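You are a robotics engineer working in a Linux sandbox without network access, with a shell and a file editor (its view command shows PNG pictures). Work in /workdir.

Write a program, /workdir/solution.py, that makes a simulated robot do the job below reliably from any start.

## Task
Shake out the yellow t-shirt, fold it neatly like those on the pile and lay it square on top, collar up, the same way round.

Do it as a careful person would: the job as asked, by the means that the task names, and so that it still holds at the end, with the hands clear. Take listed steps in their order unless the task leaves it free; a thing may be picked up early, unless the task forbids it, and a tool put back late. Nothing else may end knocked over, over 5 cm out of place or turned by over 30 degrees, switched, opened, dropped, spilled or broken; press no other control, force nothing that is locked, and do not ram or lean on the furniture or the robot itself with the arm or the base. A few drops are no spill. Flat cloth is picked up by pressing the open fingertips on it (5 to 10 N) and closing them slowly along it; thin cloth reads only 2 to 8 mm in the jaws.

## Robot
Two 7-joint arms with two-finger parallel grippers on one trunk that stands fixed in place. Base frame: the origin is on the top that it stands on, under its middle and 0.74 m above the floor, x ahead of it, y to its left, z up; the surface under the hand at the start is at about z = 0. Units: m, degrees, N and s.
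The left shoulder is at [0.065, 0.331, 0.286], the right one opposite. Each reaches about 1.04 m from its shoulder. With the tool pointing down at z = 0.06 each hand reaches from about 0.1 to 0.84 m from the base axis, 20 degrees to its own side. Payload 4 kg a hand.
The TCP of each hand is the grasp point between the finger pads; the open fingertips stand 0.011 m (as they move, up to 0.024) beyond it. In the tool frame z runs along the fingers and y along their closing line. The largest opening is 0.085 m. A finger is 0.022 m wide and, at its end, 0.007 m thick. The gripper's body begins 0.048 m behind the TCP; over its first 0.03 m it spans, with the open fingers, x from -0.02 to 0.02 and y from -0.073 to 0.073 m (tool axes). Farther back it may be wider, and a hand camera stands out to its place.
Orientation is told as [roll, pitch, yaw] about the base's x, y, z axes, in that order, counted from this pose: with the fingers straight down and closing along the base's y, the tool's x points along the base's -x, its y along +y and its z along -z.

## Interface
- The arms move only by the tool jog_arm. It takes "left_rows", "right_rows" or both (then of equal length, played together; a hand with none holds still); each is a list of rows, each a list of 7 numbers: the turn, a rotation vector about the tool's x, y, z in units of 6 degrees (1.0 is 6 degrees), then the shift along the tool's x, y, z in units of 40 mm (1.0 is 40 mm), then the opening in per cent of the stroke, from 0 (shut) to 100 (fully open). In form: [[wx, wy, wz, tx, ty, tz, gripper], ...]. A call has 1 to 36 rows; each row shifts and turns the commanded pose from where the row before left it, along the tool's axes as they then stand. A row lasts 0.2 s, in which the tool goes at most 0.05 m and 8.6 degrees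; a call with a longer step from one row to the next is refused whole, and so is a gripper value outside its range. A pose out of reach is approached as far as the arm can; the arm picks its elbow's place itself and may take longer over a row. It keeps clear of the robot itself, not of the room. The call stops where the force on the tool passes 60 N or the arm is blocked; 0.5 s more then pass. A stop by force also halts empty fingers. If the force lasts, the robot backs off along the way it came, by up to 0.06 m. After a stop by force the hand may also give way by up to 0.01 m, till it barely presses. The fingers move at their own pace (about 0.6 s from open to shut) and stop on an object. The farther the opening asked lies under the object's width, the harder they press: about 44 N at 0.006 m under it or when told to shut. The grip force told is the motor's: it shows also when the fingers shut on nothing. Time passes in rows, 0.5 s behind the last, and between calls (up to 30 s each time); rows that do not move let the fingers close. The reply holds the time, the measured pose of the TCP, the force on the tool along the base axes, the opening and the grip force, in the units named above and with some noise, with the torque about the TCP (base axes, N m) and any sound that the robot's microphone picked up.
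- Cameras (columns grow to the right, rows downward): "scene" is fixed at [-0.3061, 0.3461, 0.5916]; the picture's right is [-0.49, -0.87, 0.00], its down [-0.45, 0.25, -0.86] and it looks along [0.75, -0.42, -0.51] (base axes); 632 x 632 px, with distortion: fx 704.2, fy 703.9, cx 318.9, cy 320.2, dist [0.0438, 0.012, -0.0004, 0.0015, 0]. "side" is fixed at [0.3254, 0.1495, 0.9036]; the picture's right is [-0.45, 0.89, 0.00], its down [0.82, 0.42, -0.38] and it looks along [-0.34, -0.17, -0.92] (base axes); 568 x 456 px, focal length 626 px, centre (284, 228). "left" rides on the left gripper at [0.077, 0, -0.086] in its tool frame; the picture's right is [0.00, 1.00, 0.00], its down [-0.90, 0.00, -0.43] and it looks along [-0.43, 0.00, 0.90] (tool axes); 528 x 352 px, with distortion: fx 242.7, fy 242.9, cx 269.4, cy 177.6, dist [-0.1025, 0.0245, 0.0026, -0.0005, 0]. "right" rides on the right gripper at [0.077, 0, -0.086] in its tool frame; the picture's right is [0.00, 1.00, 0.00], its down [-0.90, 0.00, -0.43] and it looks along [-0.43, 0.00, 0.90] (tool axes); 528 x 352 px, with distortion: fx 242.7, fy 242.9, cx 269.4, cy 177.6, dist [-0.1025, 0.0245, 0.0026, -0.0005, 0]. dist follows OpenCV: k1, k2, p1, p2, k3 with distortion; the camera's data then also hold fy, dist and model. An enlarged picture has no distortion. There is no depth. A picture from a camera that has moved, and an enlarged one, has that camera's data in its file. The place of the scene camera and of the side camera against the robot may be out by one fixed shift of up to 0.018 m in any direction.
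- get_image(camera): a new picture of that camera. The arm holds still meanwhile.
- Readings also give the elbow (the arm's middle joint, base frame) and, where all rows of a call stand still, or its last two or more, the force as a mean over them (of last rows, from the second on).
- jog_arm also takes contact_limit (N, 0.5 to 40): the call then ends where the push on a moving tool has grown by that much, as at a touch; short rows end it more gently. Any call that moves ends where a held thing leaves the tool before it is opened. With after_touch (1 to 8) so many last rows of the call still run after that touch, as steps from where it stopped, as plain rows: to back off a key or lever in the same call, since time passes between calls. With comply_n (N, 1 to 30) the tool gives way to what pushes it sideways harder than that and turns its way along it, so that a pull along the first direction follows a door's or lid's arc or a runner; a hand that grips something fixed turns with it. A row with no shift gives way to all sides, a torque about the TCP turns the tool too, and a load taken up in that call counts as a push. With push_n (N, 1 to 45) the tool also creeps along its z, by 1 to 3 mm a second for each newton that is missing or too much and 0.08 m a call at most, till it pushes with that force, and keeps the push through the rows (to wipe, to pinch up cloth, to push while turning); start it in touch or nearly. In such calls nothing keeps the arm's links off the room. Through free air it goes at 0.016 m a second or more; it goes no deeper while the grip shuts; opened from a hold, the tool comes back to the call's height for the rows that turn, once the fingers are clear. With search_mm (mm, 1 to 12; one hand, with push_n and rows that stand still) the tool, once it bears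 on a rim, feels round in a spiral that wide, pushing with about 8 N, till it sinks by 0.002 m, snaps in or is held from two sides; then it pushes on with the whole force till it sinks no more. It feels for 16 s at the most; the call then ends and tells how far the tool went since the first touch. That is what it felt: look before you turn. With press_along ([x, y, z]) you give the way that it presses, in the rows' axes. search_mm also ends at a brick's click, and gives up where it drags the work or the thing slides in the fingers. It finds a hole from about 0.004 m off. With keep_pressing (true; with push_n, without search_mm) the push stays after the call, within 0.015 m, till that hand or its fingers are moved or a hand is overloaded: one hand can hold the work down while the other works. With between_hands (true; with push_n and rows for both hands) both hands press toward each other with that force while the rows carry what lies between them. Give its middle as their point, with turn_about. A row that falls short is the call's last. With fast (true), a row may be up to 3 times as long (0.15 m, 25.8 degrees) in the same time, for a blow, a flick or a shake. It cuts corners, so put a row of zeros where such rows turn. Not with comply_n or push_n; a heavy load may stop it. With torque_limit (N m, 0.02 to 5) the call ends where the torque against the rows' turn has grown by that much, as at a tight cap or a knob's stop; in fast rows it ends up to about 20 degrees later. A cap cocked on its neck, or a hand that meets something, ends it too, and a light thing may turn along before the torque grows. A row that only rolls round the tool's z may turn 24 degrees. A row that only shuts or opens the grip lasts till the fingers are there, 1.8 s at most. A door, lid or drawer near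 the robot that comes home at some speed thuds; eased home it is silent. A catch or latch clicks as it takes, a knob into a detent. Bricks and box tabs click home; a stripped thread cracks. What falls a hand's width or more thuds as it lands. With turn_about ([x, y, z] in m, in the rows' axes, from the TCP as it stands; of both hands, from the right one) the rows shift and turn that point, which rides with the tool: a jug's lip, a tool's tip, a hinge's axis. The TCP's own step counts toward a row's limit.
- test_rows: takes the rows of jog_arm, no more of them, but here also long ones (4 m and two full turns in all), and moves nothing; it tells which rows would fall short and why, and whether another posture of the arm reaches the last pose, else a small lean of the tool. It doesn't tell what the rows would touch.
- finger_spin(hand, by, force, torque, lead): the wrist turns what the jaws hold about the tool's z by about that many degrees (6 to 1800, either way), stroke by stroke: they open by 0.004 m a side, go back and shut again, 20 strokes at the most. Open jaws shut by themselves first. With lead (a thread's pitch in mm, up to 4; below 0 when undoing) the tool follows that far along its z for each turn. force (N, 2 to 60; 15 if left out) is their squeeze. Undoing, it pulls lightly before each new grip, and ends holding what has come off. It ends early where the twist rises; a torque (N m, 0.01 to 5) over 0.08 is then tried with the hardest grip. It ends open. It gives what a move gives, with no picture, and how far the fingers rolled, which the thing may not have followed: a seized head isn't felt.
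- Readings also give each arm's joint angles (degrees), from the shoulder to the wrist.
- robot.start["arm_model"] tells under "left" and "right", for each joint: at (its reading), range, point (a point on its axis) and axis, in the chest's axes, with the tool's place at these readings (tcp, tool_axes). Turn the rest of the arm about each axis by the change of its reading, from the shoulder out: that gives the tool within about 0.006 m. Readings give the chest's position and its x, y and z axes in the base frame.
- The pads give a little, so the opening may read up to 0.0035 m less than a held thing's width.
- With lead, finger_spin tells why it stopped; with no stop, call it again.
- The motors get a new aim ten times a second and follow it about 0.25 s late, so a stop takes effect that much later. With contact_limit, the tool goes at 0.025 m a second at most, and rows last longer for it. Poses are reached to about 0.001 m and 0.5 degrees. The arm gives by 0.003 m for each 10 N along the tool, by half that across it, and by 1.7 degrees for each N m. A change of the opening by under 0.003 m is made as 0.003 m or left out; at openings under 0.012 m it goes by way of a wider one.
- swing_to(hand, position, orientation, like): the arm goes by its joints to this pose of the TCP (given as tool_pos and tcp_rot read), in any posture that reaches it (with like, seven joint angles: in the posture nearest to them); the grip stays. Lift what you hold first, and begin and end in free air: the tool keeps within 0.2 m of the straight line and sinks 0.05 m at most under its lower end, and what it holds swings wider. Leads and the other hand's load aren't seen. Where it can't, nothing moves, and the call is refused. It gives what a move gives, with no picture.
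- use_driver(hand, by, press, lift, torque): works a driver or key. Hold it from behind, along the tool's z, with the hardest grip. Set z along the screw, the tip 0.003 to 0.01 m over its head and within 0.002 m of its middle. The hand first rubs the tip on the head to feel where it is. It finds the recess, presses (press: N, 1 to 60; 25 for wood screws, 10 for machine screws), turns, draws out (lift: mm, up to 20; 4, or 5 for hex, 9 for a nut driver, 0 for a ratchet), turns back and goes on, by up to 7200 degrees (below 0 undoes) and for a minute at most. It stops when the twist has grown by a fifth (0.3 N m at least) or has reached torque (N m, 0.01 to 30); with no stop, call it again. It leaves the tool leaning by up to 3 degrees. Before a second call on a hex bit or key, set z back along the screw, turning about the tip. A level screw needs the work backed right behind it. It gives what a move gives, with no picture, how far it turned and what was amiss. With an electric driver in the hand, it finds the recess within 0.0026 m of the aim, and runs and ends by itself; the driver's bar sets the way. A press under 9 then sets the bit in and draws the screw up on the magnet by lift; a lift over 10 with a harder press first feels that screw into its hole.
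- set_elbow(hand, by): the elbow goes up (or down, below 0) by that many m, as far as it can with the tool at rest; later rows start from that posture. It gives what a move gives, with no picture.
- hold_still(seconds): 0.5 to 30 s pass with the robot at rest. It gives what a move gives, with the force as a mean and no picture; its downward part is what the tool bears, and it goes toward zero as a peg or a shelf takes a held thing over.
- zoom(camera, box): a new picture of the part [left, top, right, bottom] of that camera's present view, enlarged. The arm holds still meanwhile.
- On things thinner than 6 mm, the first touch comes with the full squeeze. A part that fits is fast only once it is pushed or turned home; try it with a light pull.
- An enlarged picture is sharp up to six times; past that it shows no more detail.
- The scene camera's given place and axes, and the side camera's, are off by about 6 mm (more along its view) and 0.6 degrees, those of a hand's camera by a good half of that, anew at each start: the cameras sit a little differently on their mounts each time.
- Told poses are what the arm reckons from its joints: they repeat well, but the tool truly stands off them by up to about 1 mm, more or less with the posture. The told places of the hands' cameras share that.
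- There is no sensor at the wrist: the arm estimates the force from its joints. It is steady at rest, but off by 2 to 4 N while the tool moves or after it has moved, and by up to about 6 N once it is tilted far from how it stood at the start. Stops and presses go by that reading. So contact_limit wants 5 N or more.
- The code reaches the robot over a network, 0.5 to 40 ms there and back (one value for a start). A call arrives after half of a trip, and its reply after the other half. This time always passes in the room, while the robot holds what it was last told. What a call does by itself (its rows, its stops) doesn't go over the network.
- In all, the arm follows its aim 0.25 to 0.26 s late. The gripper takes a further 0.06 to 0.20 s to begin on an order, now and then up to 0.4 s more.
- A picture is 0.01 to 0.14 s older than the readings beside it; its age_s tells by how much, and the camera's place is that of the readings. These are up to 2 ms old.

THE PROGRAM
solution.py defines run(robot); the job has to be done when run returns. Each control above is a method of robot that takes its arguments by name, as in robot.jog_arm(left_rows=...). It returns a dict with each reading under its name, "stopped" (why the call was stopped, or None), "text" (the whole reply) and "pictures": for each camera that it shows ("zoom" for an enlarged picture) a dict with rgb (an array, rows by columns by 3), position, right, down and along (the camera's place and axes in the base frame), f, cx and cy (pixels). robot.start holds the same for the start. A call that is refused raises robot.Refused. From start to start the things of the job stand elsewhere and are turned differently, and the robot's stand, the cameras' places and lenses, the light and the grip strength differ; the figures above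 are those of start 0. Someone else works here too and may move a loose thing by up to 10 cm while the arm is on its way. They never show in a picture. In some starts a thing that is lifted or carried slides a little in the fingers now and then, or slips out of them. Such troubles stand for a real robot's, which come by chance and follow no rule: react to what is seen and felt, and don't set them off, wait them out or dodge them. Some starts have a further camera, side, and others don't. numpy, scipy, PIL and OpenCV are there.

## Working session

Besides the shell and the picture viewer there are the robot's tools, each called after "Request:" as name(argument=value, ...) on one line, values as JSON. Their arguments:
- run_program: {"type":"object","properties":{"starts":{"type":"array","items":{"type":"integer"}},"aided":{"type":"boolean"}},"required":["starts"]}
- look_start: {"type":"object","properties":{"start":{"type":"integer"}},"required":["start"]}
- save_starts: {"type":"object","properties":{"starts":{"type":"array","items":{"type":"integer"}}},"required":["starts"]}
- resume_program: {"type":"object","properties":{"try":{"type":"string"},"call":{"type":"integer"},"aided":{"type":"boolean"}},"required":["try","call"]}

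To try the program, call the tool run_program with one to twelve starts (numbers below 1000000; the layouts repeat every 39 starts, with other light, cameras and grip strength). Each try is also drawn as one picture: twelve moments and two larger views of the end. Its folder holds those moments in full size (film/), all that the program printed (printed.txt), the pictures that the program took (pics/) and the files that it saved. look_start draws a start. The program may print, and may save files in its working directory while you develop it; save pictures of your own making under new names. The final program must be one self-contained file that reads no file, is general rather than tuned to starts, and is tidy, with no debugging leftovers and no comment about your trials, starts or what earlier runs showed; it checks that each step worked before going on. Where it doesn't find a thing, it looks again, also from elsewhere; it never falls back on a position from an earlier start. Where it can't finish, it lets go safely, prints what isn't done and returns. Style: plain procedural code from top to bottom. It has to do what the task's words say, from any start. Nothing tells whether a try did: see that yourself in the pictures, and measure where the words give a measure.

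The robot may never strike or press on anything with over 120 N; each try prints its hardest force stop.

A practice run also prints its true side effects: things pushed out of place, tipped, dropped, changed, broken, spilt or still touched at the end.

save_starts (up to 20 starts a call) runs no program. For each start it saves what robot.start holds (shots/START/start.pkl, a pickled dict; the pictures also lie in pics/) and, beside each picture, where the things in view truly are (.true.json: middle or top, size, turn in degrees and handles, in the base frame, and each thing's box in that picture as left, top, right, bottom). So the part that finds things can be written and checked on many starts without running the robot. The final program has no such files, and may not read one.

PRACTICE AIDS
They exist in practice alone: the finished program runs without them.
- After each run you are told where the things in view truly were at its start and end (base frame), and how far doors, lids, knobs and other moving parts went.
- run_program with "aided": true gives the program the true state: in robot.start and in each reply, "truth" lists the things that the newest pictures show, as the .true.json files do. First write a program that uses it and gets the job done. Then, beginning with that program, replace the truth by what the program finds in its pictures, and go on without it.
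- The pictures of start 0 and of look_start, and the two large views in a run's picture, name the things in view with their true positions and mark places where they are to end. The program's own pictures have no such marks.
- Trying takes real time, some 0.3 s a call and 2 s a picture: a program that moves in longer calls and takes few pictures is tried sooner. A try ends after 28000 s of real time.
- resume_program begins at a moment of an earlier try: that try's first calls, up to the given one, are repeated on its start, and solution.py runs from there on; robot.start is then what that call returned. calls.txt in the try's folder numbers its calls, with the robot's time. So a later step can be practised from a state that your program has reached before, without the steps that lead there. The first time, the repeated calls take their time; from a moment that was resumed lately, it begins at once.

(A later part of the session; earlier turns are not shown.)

```bash
cd /workdir; cat src/70_fold.py
```

```text
# ---------------------------------------------------------------- folding

SHOULDERS, HEM_GOAL, TAKE_UP = 0.459, 0.43, 0.006  # from the hem: the shoulders, and where it comes to lie; cloth lost in a fold
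TAPER = 0.008  # the lower half is folded this much narrower at each side, so that it hides under the chest
PARCEL_BITE, PARCEL_GRIPS, PARCEL_SLOPE, ALL_LAYERS = 0.05, 0.08, 10.0, 0.006  # taking the folded shirt by its closed end


def leaning_apart(paths):
    """Tilt two hands that work close together so that their wrists stand farther apart than their fingers."""
    apart = paths[0][..., :2] - paths[1][..., :2]
    for path, sign in zip(paths, (-1, 1)):
        path[..., 3:5] += sign * 7 * direction(apart) * (length(apart) < 0.22)[..., None]
    return paths


def folding(frames, starts, ends, layers, shares=np.linspace(0, 1, 9)):
    """For each grip a path over an arc from its start to its end, both given in the frames."""
    paths = []
    for start, end in zip(starts, ends):
        places = placed(frames, start + (1 - np.cos(np.pi * shares))[:, None] / 2 * (end - start))
        heights = 0.4 * length(end - start) * np.sin(np.pi * shares) + layers * shares
        paths.append(poses(places, heights, frames[:, 2:] + bearing(end - start), 0.0, EDGE_SLOPE * (1 - shares)))
    return leaning_apart(paths)


def side_fold(points, side, bite=BITE):
    """Starts and ends of the grips that turn one side in, inside the hem's corner and the sleeve's end."""
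    starts = np.array(points) - [0, side * bite]
    hinges = state["pile"]["size"][1] / 2 + TAKE_UP - np.array([TAPER, 0])
    return starts, np.c_[starts[:, 0], 2 * side * hinges - starts[:, 1]]


def hem_fold(hem, right, left, bite=BITE):
    """Starts and ends of the grips that bring the hem up to the shoulders."""
    starts = np.array([[hem + bite, left - 0.025], [hem + bite, right + 0.025]])
    return starts, starts * [-1, 1] + [hem + HEM_GOAL, 0]


def carrying(frames, parcel):
    """Ways to lift a parcel of this length by grips beside the frames and to lay it on the pile the other way up.

    It hangs beyond the pile's collar end and is drawn back over that edge, which keeps its collar stretched out.
    """
    pile, arc, hang = state["pile"], np.radians([70, 50, 30, 0]), parcel - PARCEL_BITE
    top, edge, radius = pile["height"] + RIM, pile["size"][0] / 2 + RIM, hang - 0.015
    ahead = np.r_[edge + 0.05, edge + 0.04, edge - radius * np.cos(arc), parcel / 2 - hang - 0.02]
    heights = np.r_[0, 0.08, hang, top + np.r_[[hang + 0.06] * 4, radius, np.maximum(radius * np.sin(arc), 0.03), 0.02]]
    lift, lay = placed(frames, [[0, 0], [0.02, 0], [0.7 * hang, 0]]), placed(pile["frame"], np.c_[ahead, 0 * ahead])
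    share, aloft = np.r_[0, 0, 0, 0.25, 0.5, 0.75, np.ones(7)], np.r_[0, 0.5, np.ones(11)]
    between = lift[:, -1:] + share[3:6, None] * (lay[0] - lift[:, -1:])
    middles, ways = np.concatenate([lift, between, np.broadcast_to(lay, (len(frames), 7, 2))], 1), []
    for more in (0, 360, -360):
        jaws = frames[:, 2:] + share * (wrapped(pile["frame"][2] - frames[:, 2:] - 180) + more)
        halves = (PARCEL_GRIPS + 0.003 * aloft[:, None]) * unit(jaws + 90)
        ways.append(leaning_apart([poses(middles + side * halves, heights, jaws, 0.0, PARCEL_SLOPE * (1 - aloft)) for side in (1, -1)]))
    return ways


def flat_cost(frames, footprint, carried):
    """Cost of laying the shirt down by its hem in each of the frames, of folding it there and of taking it off."""
    half = state["pile"]["size"][1] / 2
    folds = [side_fold([[0.022, side * HALF_WIDTH], [SLEEVE_END[0], side * 0.22]], side, 0.015) for side in (1, -1)]
    jobs = [folding(frames, *fold, 0.014, np.array([0.0, 1.0])) for fold in folds + [hem_fold(0.0, -half, half, 0.015)]]
    jobs.append([poses(placed(frames, [[-SWEEP, side], [LENGTH + DRAG, side]]), np.array([0.012, LENGTH + 0.02]), frames[:, 2:])
                 for side in (0.15, -0.15)])
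    carries = carrying(joined(placed(frames, [[HEM_GOAL / 2 + PARCEL_BITE, 0]])[:, 0], frames[:, 2]), SHOULDERS / 2)
    carry = np.min([job_cost(paths) for paths in carries], 0) if carried else job_cost([path[:, :1] for path in carries[0]])
    sleeves = cramped(placed(frames, lattice(SLEEVE_END[:1], [-0.32, -0.27, 0.27, 0.32]))).sum(-1)
    return burden(np.transpose([4 * cramped(placed(frames, footprint)).max(-1), *map(job_cost, jobs), carry])) + 3 * sleeves


def best_each_way(frames, cost, count):
    """For each twelfth of a turn, so many of the cheapest frames that look that way."""
    frames = frames[np.argsort(cost)]
    return np.vstack([frames[frames[:, 2] % 360 // 30 == way][:count] for way in range(12)])


def flat_places():
    """Frames in which the flat shirt has room and both hands can fold it and carry it off, and what each costs."""
    footprint = np.vstack([lattice(np.linspace(-0.01, LENGTH - 0.03, 10), np.linspace(-HALF_WIDTH, HALF_WIDTH, 12)),
                           lattice([0.28], [-0.2, 0.2]), lattice(SLEEVE_END[:1], [-0.22, 0.22]), lattice([LENGTH], [-0.05, 0.05])])
    frames = free_frames(footprint, 2000, 2500)[0]
    for nudge in (0.02, 0.012, 0.007, 0.004):
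        frames = best_each_way(frames, flat_cost(frames, footprint, False), 5)
        frames = np.vstack([frames] + [frames + state["dice"].normal(0, nudge, frames.shape) * [1, 1, 300] for _ in range(8)])
    frames = best_each_way(frames, flat_cost(frames, footprint, False), 8)
    return frames, 2 * flat_cost(frames, footprint, True)


def fold_over(view, frame, folds, layers):
    """Make the best of some folds, each given by the starts and ends of its grips; the later ones are the worse."""
    paths = np.concatenate([folding(frame[None], *fold, layers) for fold in folds], 1)
    number, paths = easiest(share_out(list(paths)), 0.3 * np.arange(len(folds)))
    onward = direction(np.subtract(*placed(frame, [folds[number][1][0], folds[number][0][0]])))
    pinch(paths, 52, TWO_LAYERS, -onward, view)
    move({hand: path[1:] for hand, path in paths.items()}, pace=0.035)
    check_hold(HANDS)
    release(HANDS, SWEEP * onward)


def fold_side(view, frame, side):
    """Turn one side in; a sleeve whose end is hard to get at is taken farther in."""
    outline, bite = local(frame, view["outline"]), BITE + 0.006 * (state["misses"] % 3)
    hem, sleeve = (max(outline[np.abs(outline[:, 0] - at) < within], key=lambda point: side * point[1])
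                   for at, within in ((0.03, 0.015), (SLEEVE_END[0], 0.08)))
    sleeves = [sleeve] + [[0.35, side * min(side * sleeve[1], reach)] for reach in (0.23, 0.2)]
    fold_over(view, frame, [side_fold([[0.022, hem[1]], sleeve], side, bite) for sleeve in sleeves], 0.014)


def fold_hem(view, frame):
    outline = local(frame, view["outline"])
    lower = outline[outline[:, 0] < 0.06]
    hem = np.median(lower[np.abs(lower[:, 1]) < 0.09, 0])
    fold_over(view, frame, [hem_fold(hem, lower[:, 1].min(), lower[:, 1].max(), BITE + 0.006 * (state["misses"] % 3))], 0.022)


def stack(view, frame):
    """Carry the parcel onto the pile."""
    find_pile([])
    (near, right), (far, left) = sides_of(view, frame)
    grips = np.r_[placed(frame, [[near + PARCEL_BITE, (left + right) / 2]])[0], frame[2]]
    paths = easiest(sum(map(share_out, carrying(grips[None], far - near)), []))[1]
    pinch(paths, 85, ALL_LAYERS, -unit(frame[2]), view)
    move({hand: path[1:7] for hand, path in paths.items()}, pace=0.035)
    check_hold(HANDS)
    state["expected"] = ROOM[length(ROOM - state["pile"]["frame"][:2]) < 0.17]
    move({hand: path[7:] for hand, path in paths.items()}, pace=0.025)
    release(HANDS, -0.002 * unit(state["pile"]["frame"][2]))


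def fold_and_stack(view, frame):
    """Fold both sides and then the lower half onto the shirt's back, checking each fold, and stack the parcel."""
    half = (state["pile"]["size"][1] - TAPER) / 2
    shapes = [FLAT, [[0, -1], [1, half]], [[0, -half], [1, half]], [[HEM_GOAL / 2, -half], [1, half]]]
    made = 0
    for _ in range(10):
        try:
            if made == 3:
                return stack(view, frame)
            if made == 2:
                fold_hem(view, frame)
            else:
                fold_side(view, frame, 1 - 2 * made)
        except Trouble as trouble:
            print("trying again:", trouble)
            let_go()
        view = look_at_shirt(state["expected"], 0.008 + 0.002 * made)
        fits = [fit_shape(view, frame, shape) for shape in shapes[made:made + 2]]
        best = np.argmin([misfit for _, misfit in fits])
        (frame, misfit), made = fits[best], made + best
        if misfit > (0.032 if made == 3 else 0.025):
            break
    raise Trouble("the shirt could not be folded and stacked")


def check_stack():
    """Make sure that the shirt lies square on the pile, with its chest up and its collar at the right end."""
    pile = state["pile"]
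    view = look_at_shirt(state["expected"], pile["height"] + 0.015)
    sides, outline, mark = sides_of(view, pile["frame"]), local(pile["frame"], view["outline"]), chest_print(view)
    if max(np.abs(sides - [[-0.5], [0.5]] * pile["size"]).max(), np.abs(sides[1] - sides[0] - pile["size"]).max()) > 0.022:
        raise Trouble("the shirt does not lie square on the pile")
    if np.max([sides[0] - outline.min(0), outline.max(0) - sides[1]]) > 0.018:
        raise Trouble("a part of the shirt sticks out")
    if mark is None or length(local(pile["frame"], mark) - [-0.06, 0]) > 0.04:
        raise Trouble("the collar does not show in the middle on top")


# ---------------------------------------------------------------- the job

def get_bearings():
    """Learn where the table, the pile and the shirt are, and where there is room for folding."""
    pictures = survey()
    map_table(pictures)
    find_pile(pictures)
    feel_pile()
    find_pile([])
    state["expected"] = ROOM[morph(shirt_patch(pictures, ROOM, 0.03, 3)[3], cv2.MORPH_DILATE, 7)]
    state["flat places"] = flat_places()


def run(robot):
    state.update(robot=robot, reply=robot.start, model=robot.start["arm_model"], opening=dict.fromkeys(HANDS, 100.0),
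                 dice=np.random.default_rng(0), misses=0)
    for _ in range(6):
        state["holds"] = []
        try:
            if "flat places" not in state:
                get_bearings()
            fold_and_stack(*spread_out())
            check_stack()
            print("The yellow shirt lies folded on the pile.")
            return
        except Trouble as trouble:
            print("not done:", trouble)
            let_go()
        if state["reply"]["t"] > TIME_LIMIT:
            break
    print("The job is not done: the yellow shirt does not lie neatly folded on the pile.")
```

```bash
cd /workdir; cat src/30_see.py src/40_room.py
```

```text
# ---------------------------------------------------------------- pictures and top views

def project(picture, points):
    """Column, row and depth of base frame points in a picture."""
    offset = points - np.asarray(picture["position"])
    depth = offset @ np.asarray(picture["along"])
    x = offset @ np.asarray(picture["right"]) / np.maximum(depth, 1e-3)
    y = offset @ np.asarray(picture["down"]) / np.maximum(depth, 1e-3)
    k1, k2, p1, p2, k3 = picture.get("dist", np.zeros(5))
    r2 = np.minimum(x * x + y * y, 3.0)
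    gain = 1 + r2 * (k1 + r2 * (k2 + r2 * k3))
    column = picture["cx"] + picture["f"] * (x * gain + 2 * p1 * x * y + p2 * (r2 + 2 * x * x))
    row = picture["cy"] + picture.get("fy", picture["f"]) * (y * gain + p1 * (r2 + 2 * y * y) + 2 * p2 * x * y)
    return np.where(depth > 0.02, column, -1e4), np.where(depth > 0.02, row, -1e4), depth


def arm_points(hand):
    """Foot, shoulder, elbow, wrist, flange and TCP of an arm as it stands."""
    model = state["model"][hand]
    turn, shift, points = np.eye(3), np.array(state["reply"]["chest position"]), []
    for point, axis, at, angle in zip(model["point"], model["axis"], model["at"], state["reply"][hand + "_joint angles"]):
        points.append(turn @ point + shift)
        joint = Rotation.from_rotvec(direction(np.array(axis)) * (angle - at), degrees=True).as_matrix()
        shift, turn = shift + turn @ (point - joint @ point), turn @ joint
    return np.array([points[0] * [1, 1, 0], points[1], points[3], points[5], points[6], turn @ model["tcp"] + shift])


def with_open_view(picture, hand):
    """A hand camera's picture with, for each pixel, how far it lies from what the robot itself hides."""
    clear = np.ones(picture["rgb"].shape[:2], np.uint8)
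    fingers = np.array([[2, 2], [2, 0.2], [0.62, 0.2], [0.5, 0.11], [0.27, 0.11], [0.3, 0.52]])
    fingers = np.vstack([fingers, fingers[::-1] * [-1, 1]])
    cv2.fillPoly(clear, [np.int32(fingers * picture["f"] + [picture["cx"], picture["cy"]])], 0)
    links = list(POST)
    for arm in HANDS:
        points = arm_points(arm)
        links += list(zip(points, points[1:], (0.055, 0.06) if arm == hand else (0.055, 0.06, 0.055, 0.085, 0.095)))
    for start, end, radius in links:
        for column, row, depth in zip(*project(picture, np.linspace(start, end, 24))):
            slant = np.hypot(column - picture["cx"], row - picture["cy"]) / picture["f"]
            if depth > 0.06 and slant < 1.6:
                cv2.circle(clear, (int(column), int(row)), int(picture["f"] * radius / depth * np.hypot(1, slant)), 0, -1)
    return dict(picture, open=cv2.distanceTransform(np.pad(clear, 1), cv2.DIST_L2, 3)[1:-1, 1:-1])


def snap(hand):
    return with_open_view(state["robot"].get_image(camera=hand)["pictures"][hand], hand)


def grid(frame, half, cell):
    """Table places of a square top view whose columns run ahead and whose rows run to the left in a frame."""
    steps = (np.arange(round(2 * half / cell)) + 0.5) * cell - half
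    return placed(np.asarray(frame, float), lattice(steps, steps)[:, ::-1]).reshape(len(steps), len(steps), 2)


def sight(picture, places, height):
    """Column and row of the places in a picture, and how well it shows them: 1 from straight above, 0 not at all."""
    points = joined(places, height)
    column, row, _ = (part.astype(np.float32) for part in project(picture, points))
    steep = (picture["position"][2] - height) / length(points - picture["position"])
    return column, row, np.minimum(cv2.remap(picture["open"], column, row, cv2.INTER_NEAREST) / 8, 1) * steep ** 2


def top_view(pictures, places, height):
    """Colours of the places at this height, each from the picture that shows it best, and how well that is."""
    colours, best = np.zeros(places.shape[:2] + (3,), np.uint8), np.zeros(places.shape[:2])
    for picture in pictures:
        column, row, worth = sight(picture, places, height)
        colours[worth > best] = cv2.remap(picture["rgb"], column, row, cv2.INTER_LINEAR)[worth > best]
        best = np.maximum(best, worth)
    return colours, best


def viewpoint(places, had, height):
    """The hand and the pose that add most to how well the places have been seen."""
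    plans = []
    for hand in HANDS:
        views = lattice(np.arange(-165, 166, 7.5), np.arange(0.2, 0.7, 0.06), [height], np.arange(-140, 141, 35))
        views = polar_poses(hand, *views.T, 100.0)
        axes = tool_axes(hand, views)
        rays = joined(places, 0.0) - (views[:, :3] + axes @ [0.077, 0, -0.097])[:, None]
        right, down, along = np.einsum("npi,nij,kj->knp", rays, axes, [[0, 1, 0], [-0.9, 0, -0.43], [-0.43, 0, 0.9]])
        shown = (np.abs(right) < 0.95 * along) & (down > -0.66 * along) & (down < 0.06 * along)
        gain = over(shown * direction(rays)[..., 2] ** 2 - had).mean(-1)
        away = length(views[:, :3] - where(hand)[:3]) + np.abs(views[:, 5] - where(hand)[5]) / 300
        worth = gain * (1 - 0.1 * away) - 5 * strain(hand, views)
        plans.append((worth.max(), hand, views[worth.argmax()]))
    return max(plans, key=lambda plan: plan[0])[1:]


def cover(places, pictures=(), enough=0.6, height=0.46):
    """Add pictures from above until they show all these places well, or no better ones can be had."""
    pictures, places = list(pictures), places[::len(places) // 150 + 1]
    had = top_view(pictures, places[None], 0.0)[1][0]
    for _ in range(4):
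        missing = np.sum(had < enough)
        if missing <= 0.01 * len(places):
            break
        hand, view = viewpoint(places, np.where(had < enough, had, 0.3 + 0.7 * had), height)
        go_to({hand: view[None]})
        pictures.append(snap(hand))
        before, had = had, top_view(pictures, places[None], 0.0)[1][0]
        if np.sum((had - before)[before < enough]) < 0.03 * missing:
            break
    return pictures


def tints(colours):
    """Shares of red, green and blue in each cell's light."""
    smooth = cv2.GaussianBlur(colours.astype(np.float32), (3, 3), 0) + 1.0
    return np.moveaxis(smooth / smooth.sum(-1, keepdims=True), -1, 0)


def is_yellow(colours, bluest=0.17):
    red, green, blue = tints(colours)
    return (blue < bluest) & (green > 0.55 * red) & (green < 1.15 * red) & (colours.max(-1) > 20)


def is_red(colours):
    red, green, blue = tints(colours)
    return (red > 0.43) & (green < 0.68 * red) & (blue > 0.55 * green) & (colours.max(-1) > 15)


def morph(mask, operation, size):
    return cv2.morphologyEx(mask.astype(np.uint8), operation, cv2.getStructuringElement(cv2.MORPH_ELLIPSE, (size, size))) > 0


def outline_of(mask):
    """Columns and rows round the largest patch of a mask, anticlockwise as seen from above."""
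    outlines = cv2.findContours(mask.astype(np.uint8), cv2.RETR_EXTERNAL, cv2.CHAIN_APPROX_NONE)[0]
    return max(outlines, key=cv2.contourArea)[::-1, 0] if outlines else np.zeros((1, 2), np.int32)


def filled(outline, shape):
    return cv2.fillPoly(np.zeros(shape, np.uint8), [np.int32(outline)], 1) > 0


def depth_inside(mask, cell):
    """Distance to a mask's outline: above zero inside it, below zero outside."""
    mask = mask.astype(np.uint8)
    return (cv2.distanceTransform(mask, cv2.DIST_L2, 5) - cv2.distanceTransform(1 - mask, cv2.DIST_L2, 5)) * cell


def box_round(places, near):
    """Frame and size of the least rectangle round places, with its bearing as near as can be to the one given."""
    turn = near + (cv2.minAreaRect(np.float32(places))[2] - near + 45) % 90 - 45
    inside = local(np.array([0, 0, turn]), places)
    return np.r_[placed(np.array([0, 0, turn]), [(inside.min(0) + inside.max(0)) / 2])[0], turn], np.ptp(inside, axis=0)


# ---------------------------------------------------------------- the table and the pile

ROOM_HALF, ROOM_CELL, CELL = 1.3, 0.01, 0.002
ROOM = grid([0, 0, 0], ROOM_HALF, ROOM_CELL)
RIM = 0.005  # the outline of a folded shirt lies this far under its top


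def read_map(name, places):
    cells = np.clip(((places + ROOM_HALF) / ROOM_CELL).astype(int), 0, len(ROOM) - 1)
    return state[name][cells[..., 1], cells[..., 0]]


def beyond_box(frame, size, places):
    """How far places lie outside a rectangle; below zero inside it."""
    return (np.abs(local(frame, places)) - size / 2).max(-1)


def survey():
    """Pictures all round, from just ahead of the trunk."""
    pictures = [with_open_view(state["reply"]["pictures"][hand], hand) for hand in HANDS]
    for hand in HANDS:
        way = np.sign(twist_of(hand, where(hand)) + 0.01)
        for twist in (120 * way, 0, -120 * way):
            swing(hand, polar_poses(hand, -40 * SIDE[hand], 0.277, 0.43, twist, 100.0))
            pictures.append(snap(hand))
    return pictures


def map_table(pictures):
    """Note how far each place lies from the table's edges, and from those of them that may have a wall."""
    blue_votes, pale_votes, looks = np.zeros((3,) + ROOM.shape[:2])
    for picture in pictures:
        colours, worth = top_view([picture], ROOM, 0.0)
        red, green, blue = tints(colours)
        seen = (worth > 0) & (colours.max(-1) > 15)
        blue_votes += seen & (blue > red) & (blue > green - 0.02)
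        pale_votes += seen & (red > green) & (green > blue) & (red < 0.44)
        looks += seen
    column, row = outline_of(morph(blue_votes > 0.4 * looks, cv2.MORPH_OPEN, 5)).T
    frame, size = box_round(ROOM[row, column], 0.0)
    if size.prod() < 0.4:
        raise Trouble("the table was not found")
    state["edge"], state["wall"] = -beyond_box(frame, size, ROOM), np.ones(looks.shape)
    for axis, sign in product((0, 1), (1, -1)):
        beyond = sign * local(frame, ROOM)[..., axis] - size[axis] / 2
        strip = (beyond > 0.05) & (beyond < 0.3) & (np.abs(local(frame, ROOM)[..., 1 - axis]) < size[1 - axis] / 2)
        if looks[strip].sum() < 20 or pale_votes[strip].sum() > 0.35 * looks[strip].sum():
            state["wall"] = np.minimum(state["wall"], -beyond)
    state["unseen"] = (looks == 0) & (state["edge"] > -0.15)
    state["free"] = np.min([state["edge"]] + [length(ROOM - foot) - 0.05 for foot in FOOT.values()]
                           + [gap_to_line(ROOM, np.array([0.0, 0.0]), np.array([-0.1, 0.0])) - 0.05], 0)


def pile_top(pictures, places, height):
    colours, worth = top_view(pictures, places, height)
    return is_red(colours) & (worth > 0) & (read_map("edge", places) > 0.02), worth > 0


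def spot_pile(pictures):
    """Rough middle of what shows of the pile, or None."""
    top = np.any([pile_top([picture], ROOM, 0.05)[0] for picture in pictures], 0)
    top = filled(outline_of(morph(top, cv2.MORPH_OPEN, 3)), top.shape)
    return ROOM[top].mean(0) if top.sum() * ROOM_CELL ** 2 > 0.002 else None


def height_from_two(pictures, places, find):
    """The height at which a patch looks most alike in the two pictures that show it from the farthest apart."""
    showing = [picture for picture in pictures if find([picture], places, 0.05)[0].mean() > 0.06]
    pairs = list(product(showing, showing))
    pair = max(pairs, key=lambda two: length(np.subtract(two[0]["position"], two[1]["position"])[:2]), default=None)
    if pair is None or length(np.subtract(pair[0]["position"], pair[1]["position"])[:2]) < 0.1:
        return None
    heights, unlike = np.arange(0.01, 0.2, 0.003), []
    for height in heights:
        (one, one_seen), (two, two_seen) = (find([picture], places, height) for picture in pair)
        both = one_seen & two_seen
        unlike.append(((one ^ two) & both).sum() / (((one | two) & both).sum() + 1))
    return heights[np.argmin(unlike)]


def creases(colours, is_cloth, near, far):
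    """How much darker each cell of the cloth, blurred over near cells, is than the cloth over far cells around it."""
    light, cloth = np.log(colours.sum(-1) + 9.0), morph(is_cloth(colours), cv2.MORPH_ERODE, 7) * 1.0
    near, far = (cv2.GaussianBlur(light * cloth, (0, 0), blur) / (cv2.GaussianBlur(cloth, (0, 0), blur) + 1e-6) for blur in (near, far))
    return (far - near) * cloth


def collar_mark(pictures, frame, reach, height, is_cloth):
    """How dark a neckline runs inside the end of a folded shirt that lies this far ahead in the frame."""
    dark = np.clip(creases(top_view(pictures, grid(frame, 0.16, CELL), height)[0], is_cloth, 1.5, 3), -0.04, 0.04)
    middles = lattice(reach + np.arange(-0.03, 0.012, CELL), np.arange(-0.014, 0.015, CELL))
    necklines = (middles[:, None] - 0.05 * unit(np.linspace(-60, 60, 40)) + 0.16) / CELL
    return map_coordinates(dark, [necklines[..., 1], necklines[..., 0]], order=1).mean(-1).max()


def measure_pile(pictures, middle):
    """Frame (ahead is the collar), size and height of the pile's top, or None if the pictures leave doubt."""
    places = grid([*middle, 0], 0.25, 2 * CELL)
    height = state["pile"]["height"] if "pile" in state else height_from_two(pictures, places, pile_top)
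    if height is None:
        return None
    places = grid([*middle, 0], 0.25, CELL)
    top, seen = pile_top(pictures, places, height)
    outline = outline_of(morph(top, cv2.MORPH_OPEN, 7))
    frame, size = box_round(places[outline[:, 1], outline[:, 0]], 0.0)
    if size.min() < 0.15 or size.max() > 0.32 or seen[beyond_box(frame, size, places) < 0.01].mean() < 0.98:
        return None
    ends = [np.r_[frame[:2], wrapped(frame[2] + 90 * size.argmax() + turn)] for turn in (0, 180)]
    marks = [collar_mark(pictures, end, size.max() / 2, height, is_red) for end in ends]
    if "pile" in state:
        marks = [unit(end[2]) @ unit(state["pile"]["frame"][2]) for end in ends]
    if np.ptp(size) < 0.008 or max(marks) < 1.3 * min(marks):
        return None
    return {"frame": ends[np.argmax(marks)], "size": np.sort(size)[::-1], "height": height}


def find_pile(earlier):
    """Look at the pile from close by, searching for it as long as it doesn't show."""
    pictures, middle = [], state["pile"]["frame"][:2] if "pile" in state else spot_pile(earlier)
    for attempt in range(5):
        if middle is None:
            pictures = cover(ROOM[state["unseen"] | (state["edge"] > 0) & ("pile" in state)], pictures, 0.2)
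        else:
            places = ROOM[length(ROOM - middle) < 0.17]
            pictures = cover(places, [], 0.7, 0.42 - 0.04 * attempt) + pictures[-2:]
        if "pile" not in state:
            earlier = earlier + pictures
            map_table(earlier)
        middle = spot_pile(pictures)
        pile = None if middle is None else measure_pile(earlier + pictures, middle)
        if pile:
            state["pile"] = pile
            return
    raise Trouble("the pile and its collar were not made out")


def feel_pile():
    """Touch the top of the pile to learn its height."""
    pile = state["pile"]
    above = poses(pile["frame"][:2], pile["height"] + 0.035, np.arange(0.0, 180.0, 15.0)[:, None])
    (hand, (pose,)), = easiest(share_out([above]))[1].items()
    go_to({hand: changed(pose, height=pose[2] + 0.08)[None]})
    move({hand: pose})
    move({hand: changed(pose, height=0.015)}, contact_limit=6)
    if state["reply"]["stopped"]:
        pile["height"] = where(hand)[2] - RIM
    move({hand: changed(pose, height=pose[2] + 0.08)})


def cramped(places):
    """How far these places fall short of the room that cloth needs on the table."""
    pile = state["pile"]
    return over(0.015 - np.minimum(read_map("free", places), beyond_box(pile["frame"], pile["size"] + 0.02, places)))


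def clutter(places):
    """Cost of laying cloth on these places, summed over the last axis."""
    short = cramped(places)
    return (short + 5 * over(short - 0.015) + 20 * over(short - 0.03)).sum(-1)


def ground(place):
    """Height of what cloth lies on at a place."""
    pile = state.get("pile")
    return pile["height"] + RIM + 0.003 if pile and beyond_box(pile["frame"], pile["size"], place) < 0.02 else 0.0
```

```bash
cd /workdir; cat src/50_shirt.py; cat dev/wrap.py; cat dev/ed.py
```

```text
# ---------------------------------------------------------------- seeing the shirt

LENGTH, HALF_WIDTH, ARMPIT, SLEEVE_END = 0.475, 0.17, 0.27, np.array([0.365, 0.265])  # a flat shirt, from its hem's middle
HALF_BODY = np.vstack([np.linspace([0, 0.02], [0, 0.14], 5), np.linspace([0.03, HALF_WIDTH], [0.39, HALF_WIDTH], 13),
                       np.linspace([0.43, 0.15], [0.466, 0.07], 5), [[0.465, 0.015]]])
BODY = np.vstack([HALF_BODY, HALF_BODY * [1, -1]])  # points round it, without the sleeves
FLAT = [[0, -1], [1, 1]]  # the least and the most that it may reach ahead and to the left
FRINGE = 0.004  # an outline runs this far outside the cloth


def shirt_patch(pictures, places, height, gaps):
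    colours, worth = top_view(pictures, places, height)
    mask = morph(is_yellow(colours), cv2.MORPH_DILATE, 5) & is_yellow(colours, 0.225) & (read_map("edge", places) > -0.01)
    mask = morph(mask, cv2.MORPH_CLOSE, gaps)
    outline = outline_of(morph(mask, cv2.MORPH_OPEN, 3))
    return colours, worth, outline, filled(outline, mask.shape)


def look_at_shirt(expected, height=0.004):
    """A top view of the whole shirt; it is looked for at the expected places first."""
    pictures = []
    for _ in range(5):
        pictures = cover(expected, pictures)
        _, worth, _, patch = shirt_patch(pictures, ROOM, height, 3)
        if patch.sum() * ROOM_CELL ** 2 < 0.004:
            expected = ROOM[(state["free"] > 0.03) & (worth < 0.6)]
        elif np.mean(worth[morph(patch, cv2.MORPH_DILATE, 5) & (state["free"] > 0.04)] < 0.3) > 0.003:
            expected = ROOM[morph(patch, cv2.MORPH_DILATE, 11) & (state["free"] > 0.03)]
        else:
            break
    if patch.sum() * ROOM_CELL ** 2 < 0.004:
        raise Trouble("the yellow shirt was not found")
    places = grid([*ROOM[patch].mean(0), 0], 0.45, CELL)
    colours, _, outline, mask = shirt_patch(pictures, places, height, 7)
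    state["expected"] = ROOM[morph(patch, cv2.MORPH_DILATE, 7)]
    return {"pictures": pictures, "places": places, "colours": colours, "mask": mask, "height": height,
            "outline": places[outline[:, 1], outline[:, 0]], "depth": depth_inside(mask, CELL), "area": mask.sum() * CELL ** 2}


def depth_at(view, places):
    """How far inside the shirt's outline these places lie."""
    cells = (places - view["places"][0, 0]) / CELL
    return map_coordinates(view["depth"], [cells[..., 1], cells[..., 0]], order=1, mode="nearest")


def has_moved(view, hand):
    """Whether a new picture from this hand disagrees with the top view."""
    places = view["places"][::2, ::2]
    colours, worth = top_view([snap(hand)], places, view["height"])
    depth, yellow = depth_at(view, places), is_yellow(colours)
    red, _, blue = tints(colours)
    wrong = (worth > 0.5) & (yellow & (depth < -0.035) | (blue > red) & (depth > 0.02)) & (read_map("edge", places) > 0)
    return morph(wrong, cv2.MORPH_OPEN, 3).sum() * (2 * CELL) ** 2 > 0.0015


def cloth_share(view, place):
    """How much of the table round a place the shirt covers: a quarter at a square corner, a half at an edge."""
    return view["mask"][length(view["places"] - place) < 0.05].mean()


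def chest_print(view):
    """The middle of the print on the chest, or None if it is not in sight."""
    red, green, blue = tints(view["colours"])
    printed = (view["depth"] > 0.008) & (green > red) & (green > blue + 0.08)
    return view["places"][printed].mean(0) if printed.sum() * CELL ** 2 > 0.0004 else None


def far_ends(view):
    """The two points of the outline that lie farthest apart."""
    points = view["outline"][::2]
    return points[list(np.unravel_index(length(points[:, None] - points).argmax(), (len(points),) * 2))]


def tip_grip(view, tip):
    """Where to pinch a tip of the shirt, deeper after each miss, and the bearing of the jaws across it."""
    near = view["places"][view["mask"] & (length(view["places"] - tip) < 0.045)]
    inward = direction(near.mean(0) - tip)
    return tip + (0.022 + 0.012 * (state["misses"] % 4)) * inward, bearing(inward) + 90


def corners_of(view, sharpness):
    """The points at which the hull of the outline turns by at least this many degrees."""
    outline, ways = view["outline"], unit(np.arange(0, 360, 5))
    hull, corners = outline[(outline @ ways.T).argmax(0)], []
    near = length(hull[:, None] - hull) < 0.03
    while 5 * near.sum(1).max() >= sharpness:
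        group = near[near.sum(1).argmax()]
        corners.append(outline[(outline @ ways[group].sum(0)).argmax()])
        near = near & ~group & ~group[:, None]
    return corners


def edges(view, corners):
    """Each two of the corners, the left one first, with the frame between them that looks into the shirt."""
    for ends in map(np.array, permutations(corners, 2)):
        frame = np.r_[ends.mean(0), bearing(ends[1] - ends[0]) + 90]
        if local(frame, view["outline"])[:, 0].mean() > 0:
            yield ends, frame


def stitch_mark(view, frame, width):
    """How clearly a line of stitches runs just inside an edge."""
    places = placed(frame, lattice(np.arange(-20, 60) / 1000, np.linspace(-0.42, 0.42, 160) * width)).reshape(80, 160, 2)
    light = np.log(top_view(view["pictures"], places, view["height"])[0].sum(-1) + 9.0)
    light = cv2.GaussianBlur(light, (0, 0), sigmaX=6, sigmaY=1.2)
    ridge = np.minimum(light[:-12], light[12:]) - light[6:-6]
    return np.median((ridge * (np.abs(depth_at(view, places[6:-6]) - 0.019) < 0.009)).max(0))


def find_hem(view):
    """Corners and frame of the straight, stitched edge that is as long as a hem, or None."""
    best, hem = 0.0, None
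    for corners, frame in edges(view, corners_of(view, 30)):
        width, bow = length(corners[1] - corners[0]), np.abs(depth_at(view, np.linspace(*corners, 20))).max()
        mark = 0.3 * (view["area"] - 0.09) + np.clip(stitch_mark(view, frame, width), 0, 0.06) / 2
        mark -= abs(width - 2 * HALF_WIDTH + 0.005) + over(bow - 0.01)
        mark -= 0.4 * over(max(cloth_share(view, corner) for corner in corners) - 0.33)
        if mark > best:
            best, hem = mark, (corners, frame)
    return hem


def fresh_holds(view):
    """Pairs of sharp corners, far apart and with little cloth beyond them, other than those last held; the best first."""
    def worth(edge):
        corners, frame = edge
        return length(corners[1] - corners[0]) - 2 * over(-local(frame, view["outline"])[:, 0].min() - 0.125)

    fresh = [edge for edge in edges(view, corners_of(view, 55)) if local(state["laid"], edge[0])[:, 0].max() > 0.08]
    return [edge[0] for edge in sorted(fresh, key=worth, reverse=True) if worth(edge) > 0.3]


def sleeve_ends(view, hem):
    """The points of the outline that lie farthest out to the right and to the left, away from the hem."""
    return view["outline"][(view["outline"] @ unit(hem[2] + np.array([-60, 60])).T).argmax(0)]


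def sleeve_reach(view, frame):
    """How far the left and the right sleeve reach out from the shirt's middle."""
    outline = local(frame, view["outline"])
    return (outline[outline[:, 0] > ARMPIT - 0.05, 1:] * [1, -1]).max(0) - FRINGE


def sides_of(view, frame):
    """Where the near and right, and the far and left side of a folded shirt run in a frame."""
    outline = local(frame, view["outline"])
    share = (outline - (outline.min(0) + outline.max(0)) / 2) / np.ptp(outline, axis=0)
    facing = np.c_[-share, share].argmax(1)
    return np.reshape([np.median(outline[facing == side, side % 2]) for side in range(4)], (2, 2))


def fit_shape(view, frame, limits):
    """The frame near this one in which the body, folded back to the limits, best fits the outline; and the worst misfit."""
    shape = np.clip(BODY, *limits)
    sleeve = (shape[:, 0] > ARMPIT) & (np.abs(shape[:, 1]) == HALF_WIDTH)
    for step in (0.02, 0.006, 0.002, 0.0007):
        frames = frame + lattice(*[np.arange(-5, 6)] * 3) * [step, step, 200 * step]
        depth = depth_at(view, placed(frames, shape)) - FRINGE
        misfit = np.where(sleeve, over(-depth), np.abs(depth))
        best = np.sum(misfit ** 2, -1).argmin()
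        frame = frames[best]
    return frame, misfit[best].max()




# ================================================================ DEV ONLY
import os, pickle, time, traceback
np.set_printoptions(precision=3, suppress=True, linewidth=220)
START = int(os.getcwd().split("start")[-1])
LOG = open("log.txt", "w", buffering=1)
DEV = {"n": 0, "t0": time.time(), "calls": 0, "truth": {}, "zooms": [], "limit": 560}
def log(*a): print("%5.0f %4.0f #%d" % (state["reply"]["t"], time.time() - DEV["t0"], DEV["calls"]), *a, file=LOG)
_print = print
def print(*a, **k):
    if "file" in k: return _print(*a, **k)
    log("PRINT", *a); _print(*a)
def tee(): return DEV["truth"].get("yellow t-shirt")
class Spy:
    def __init__(s, r):
        s.r = r; s.start = r.start; s.Refused = r.Refused; s.seen(r.start)
    def seen(s, rep):
        for t in rep.get("truth") or []: DEV["truth"][t["name"]] = t
    def __getattr__(s, name):
        def call(**k):
            if state["reply"]["t"] > DEV["limit"] or os.path.exists("/workdir/STOP"): raise SystemError("too long")
            try: rep = getattr(s.r, name)(**k)
            except s.Refused as e: log("REFUSED", name, e); raise
            DEV["calls"] += 1; s.seen(rep)
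            if name == "set_elbow": log("set_elbow", k["hand"])
            if rep.get("stopped") and "contact_limit" not in k: log("STOPPED", name, rep["stopped"], [(rep.get(h + "_tool_pos"), rep.get(h + "_wrist_force")) for h in HANDS])
            elif "short" in rep.get("text", "") or "thud" in rep.get("text", ""): log("TEXT", name, " | ".join(l for l in rep["text"].split("\n") if not l.startswith(("left_", "right_", "chest", "t:", "truth")))[:500], hands_text(HANDS, rep))
            return rep
        return call
def hands_text(hs=HANDS, r=None):
    if r: return " ".join("%s%s q%s" % (h[0], r.get(h + "_tool_pos"), r.get(h + "_joint angles")) for h in hs)
    r = state["reply"]
    return " ".join("%s%s F%s w%.1f/%.0f e%.2f" % (h[0], where(h)[[0, 1, 2, 5]], r[h + "_wrist_force"], 1000 * r[h + "_grip_width"], r[h + "_grip_force"], length(arm_balls(h, where(h))[3] - r[h + "_elbow"])) for h in hs)
def after(name, f):
    g = globals()[name]
    def w(*a, **k):
        out = g(*a, **k); f(out, *a, **k); return out
    globals()[name] = w
def before(name, f):
    g = globals()[name]
    def w(*a, **k):
        f(*a, **k); return g(*a, **k)
    globals()[name] = w
def slim(ps): return [dict(p, open=np.uint8(np.minimum(p["open"], 255))) for p in ps]
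def save_view(view, *a):
    DEV["n"] += 1; t = tee()
    keep = {k: state.get(k) for k in ("pile", "laid", "holds", "misses", "expected", "flat places", "opening", "model", "dice")}
    pickle.dump(dict(pictures=slim(view["pictures"]), middle=view["places"].mean((0, 1)), height=view["height"], truth=dict(DEV["truth"]), tag=DEV.get("tag"), call=DEV["calls"],
                     room={k: np.float32(state[k]) for k in ("edge", "wall", "free", "unseen")}, pile=state["pile"], keep=keep), open("view%02d.pkl" % DEV["n"], "wb"))
    log("VIEW", DEV["n"], DEV.get("tag"), len(view["pictures"]), "area %.3f" % (view["mask"].sum() * CELL ** 2), t and (np.array(t["own_corners"])[:, :2].tolist(), t["neck"], t["lies_open"], t["top_z"]))
    DEV["tag"] = "again"
after("look_at_shirt", save_view)
def tagger(name):
    def f(out, *a, **k): DEV["tag"] = name; log("DONE", name)
    after(name, f)
for _n in ("lay_in_line", "lay_by_tips", "lay_by_hem", "fold_side", "fold_hem", "stack"): tagger(_n)
after("pinch", lambda out, paths, *a, **k: log("pinched", hands_text(paths)))
after("stretch", lambda out, m: log("stretched %.3f" % out, hands_text()))
after("find_pile", lambda out, *a: log("pile", state["pile"], {k: v for k, v in (DEV["truth"].get("folded red t-shirt") or {}).items() if k in ("centre", "yaw")}))
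after("feel_pile", lambda out: log("felt", state["pile"]["height"]))
after("collar_mark", lambda out, *a: log("mark %.3f" % out))
after("sleeve_reach", lambda out, *a: log("reach", out))
after("chest_print", lambda out, *a: log("print", out))
after("swing", lambda out, h, p: state["reply"]["t"] > 45 and log("swing", h))
after("fit_shape", lambda out, v, f, l: log("fit", np.round(l, 3).tolist(), out[0], "%.3f" % out[1]))
after("sides_of", lambda out, v, f: log("sides", out.ravel(), "size", out[1] - out[0]))
after("find_hem", lambda out, v: log("hem", out and (out[0].ravel(), "%.3f" % length(out[0][0] - out[0][1]))))
after("has_moved", lambda out, *a: out and log("HAS MOVED"))
_easiest = easiest
def easiest(*a):
    try: out = _easiest(*a)
    except NoRoom: log("NO ROOM", traceback.extract_stack()[-2].name); raise
    log("plan", traceback.extract_stack()[-2].name, pose_costs(out[1]).round(2)); return out
before("check_hold", lambda hands, *a: all(holds(h, *a) for h in hands) or log("NOT HELD", hands_text(hands)))
before("release", lambda hands, *a, **k: log("release", hands_text(hands)))
before("let_go", lambda: log("let go", hands_text()))
_move = move
def move(*steps, **k):
    _move(*steps, **k)
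    if len(steps) == 9: log("closed", hands_text(steps[0]))
def restore(path):
    d = pickle.load(open(path, "rb")); state.update(d["room"]); state.update(d["keep"]); state["unseen"] = state["unseen"] > 0
    for p in d["pictures"]: p["open"] = np.float32(p["open"])
    places = grid([*d["middle"], 0], 0.45, CELL); colours, _, outline, mask = shirt_patch(d["pictures"], places, d["height"], 7)
    return {"pictures": d["pictures"], "places": places, "colours": colours, "mask": mask, "height": d["height"], "outline": places[outline[:, 1], outline[:, 0]], "depth": depth_inside(mask, CELL), "area": mask.sum() * CELL ** 2}
_run = run
def run(robot):
    state["reply"] = robot.start
    try: (globals().get("dev_run") or _run)(Spy(robot))
    except BaseException as e:
        log("CRASH", traceback.format_exc()); _print("CRASH", repr(e))
    log("TRUTH", tee()); log("END")
def sub(path, old, new, count=1):
    s=open(path).read(); assert s.count(old)>=1, (path, old[:60]); open(path,'w').write(s.replace(old,new,count))
def between(path, start, end, new):
    s=open(path).read(); a=s.index(start); b=s.index(end,a) if end else len(s); open(path,'w').write(s[:a]+new+s[b:])
H,A,SE,R,S,HA,F=['/workdir/src/'+n+'.py' for n in ('10_head','20_arms','30_see','40_room','50_shirt','60_handle','70_fold')]
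```

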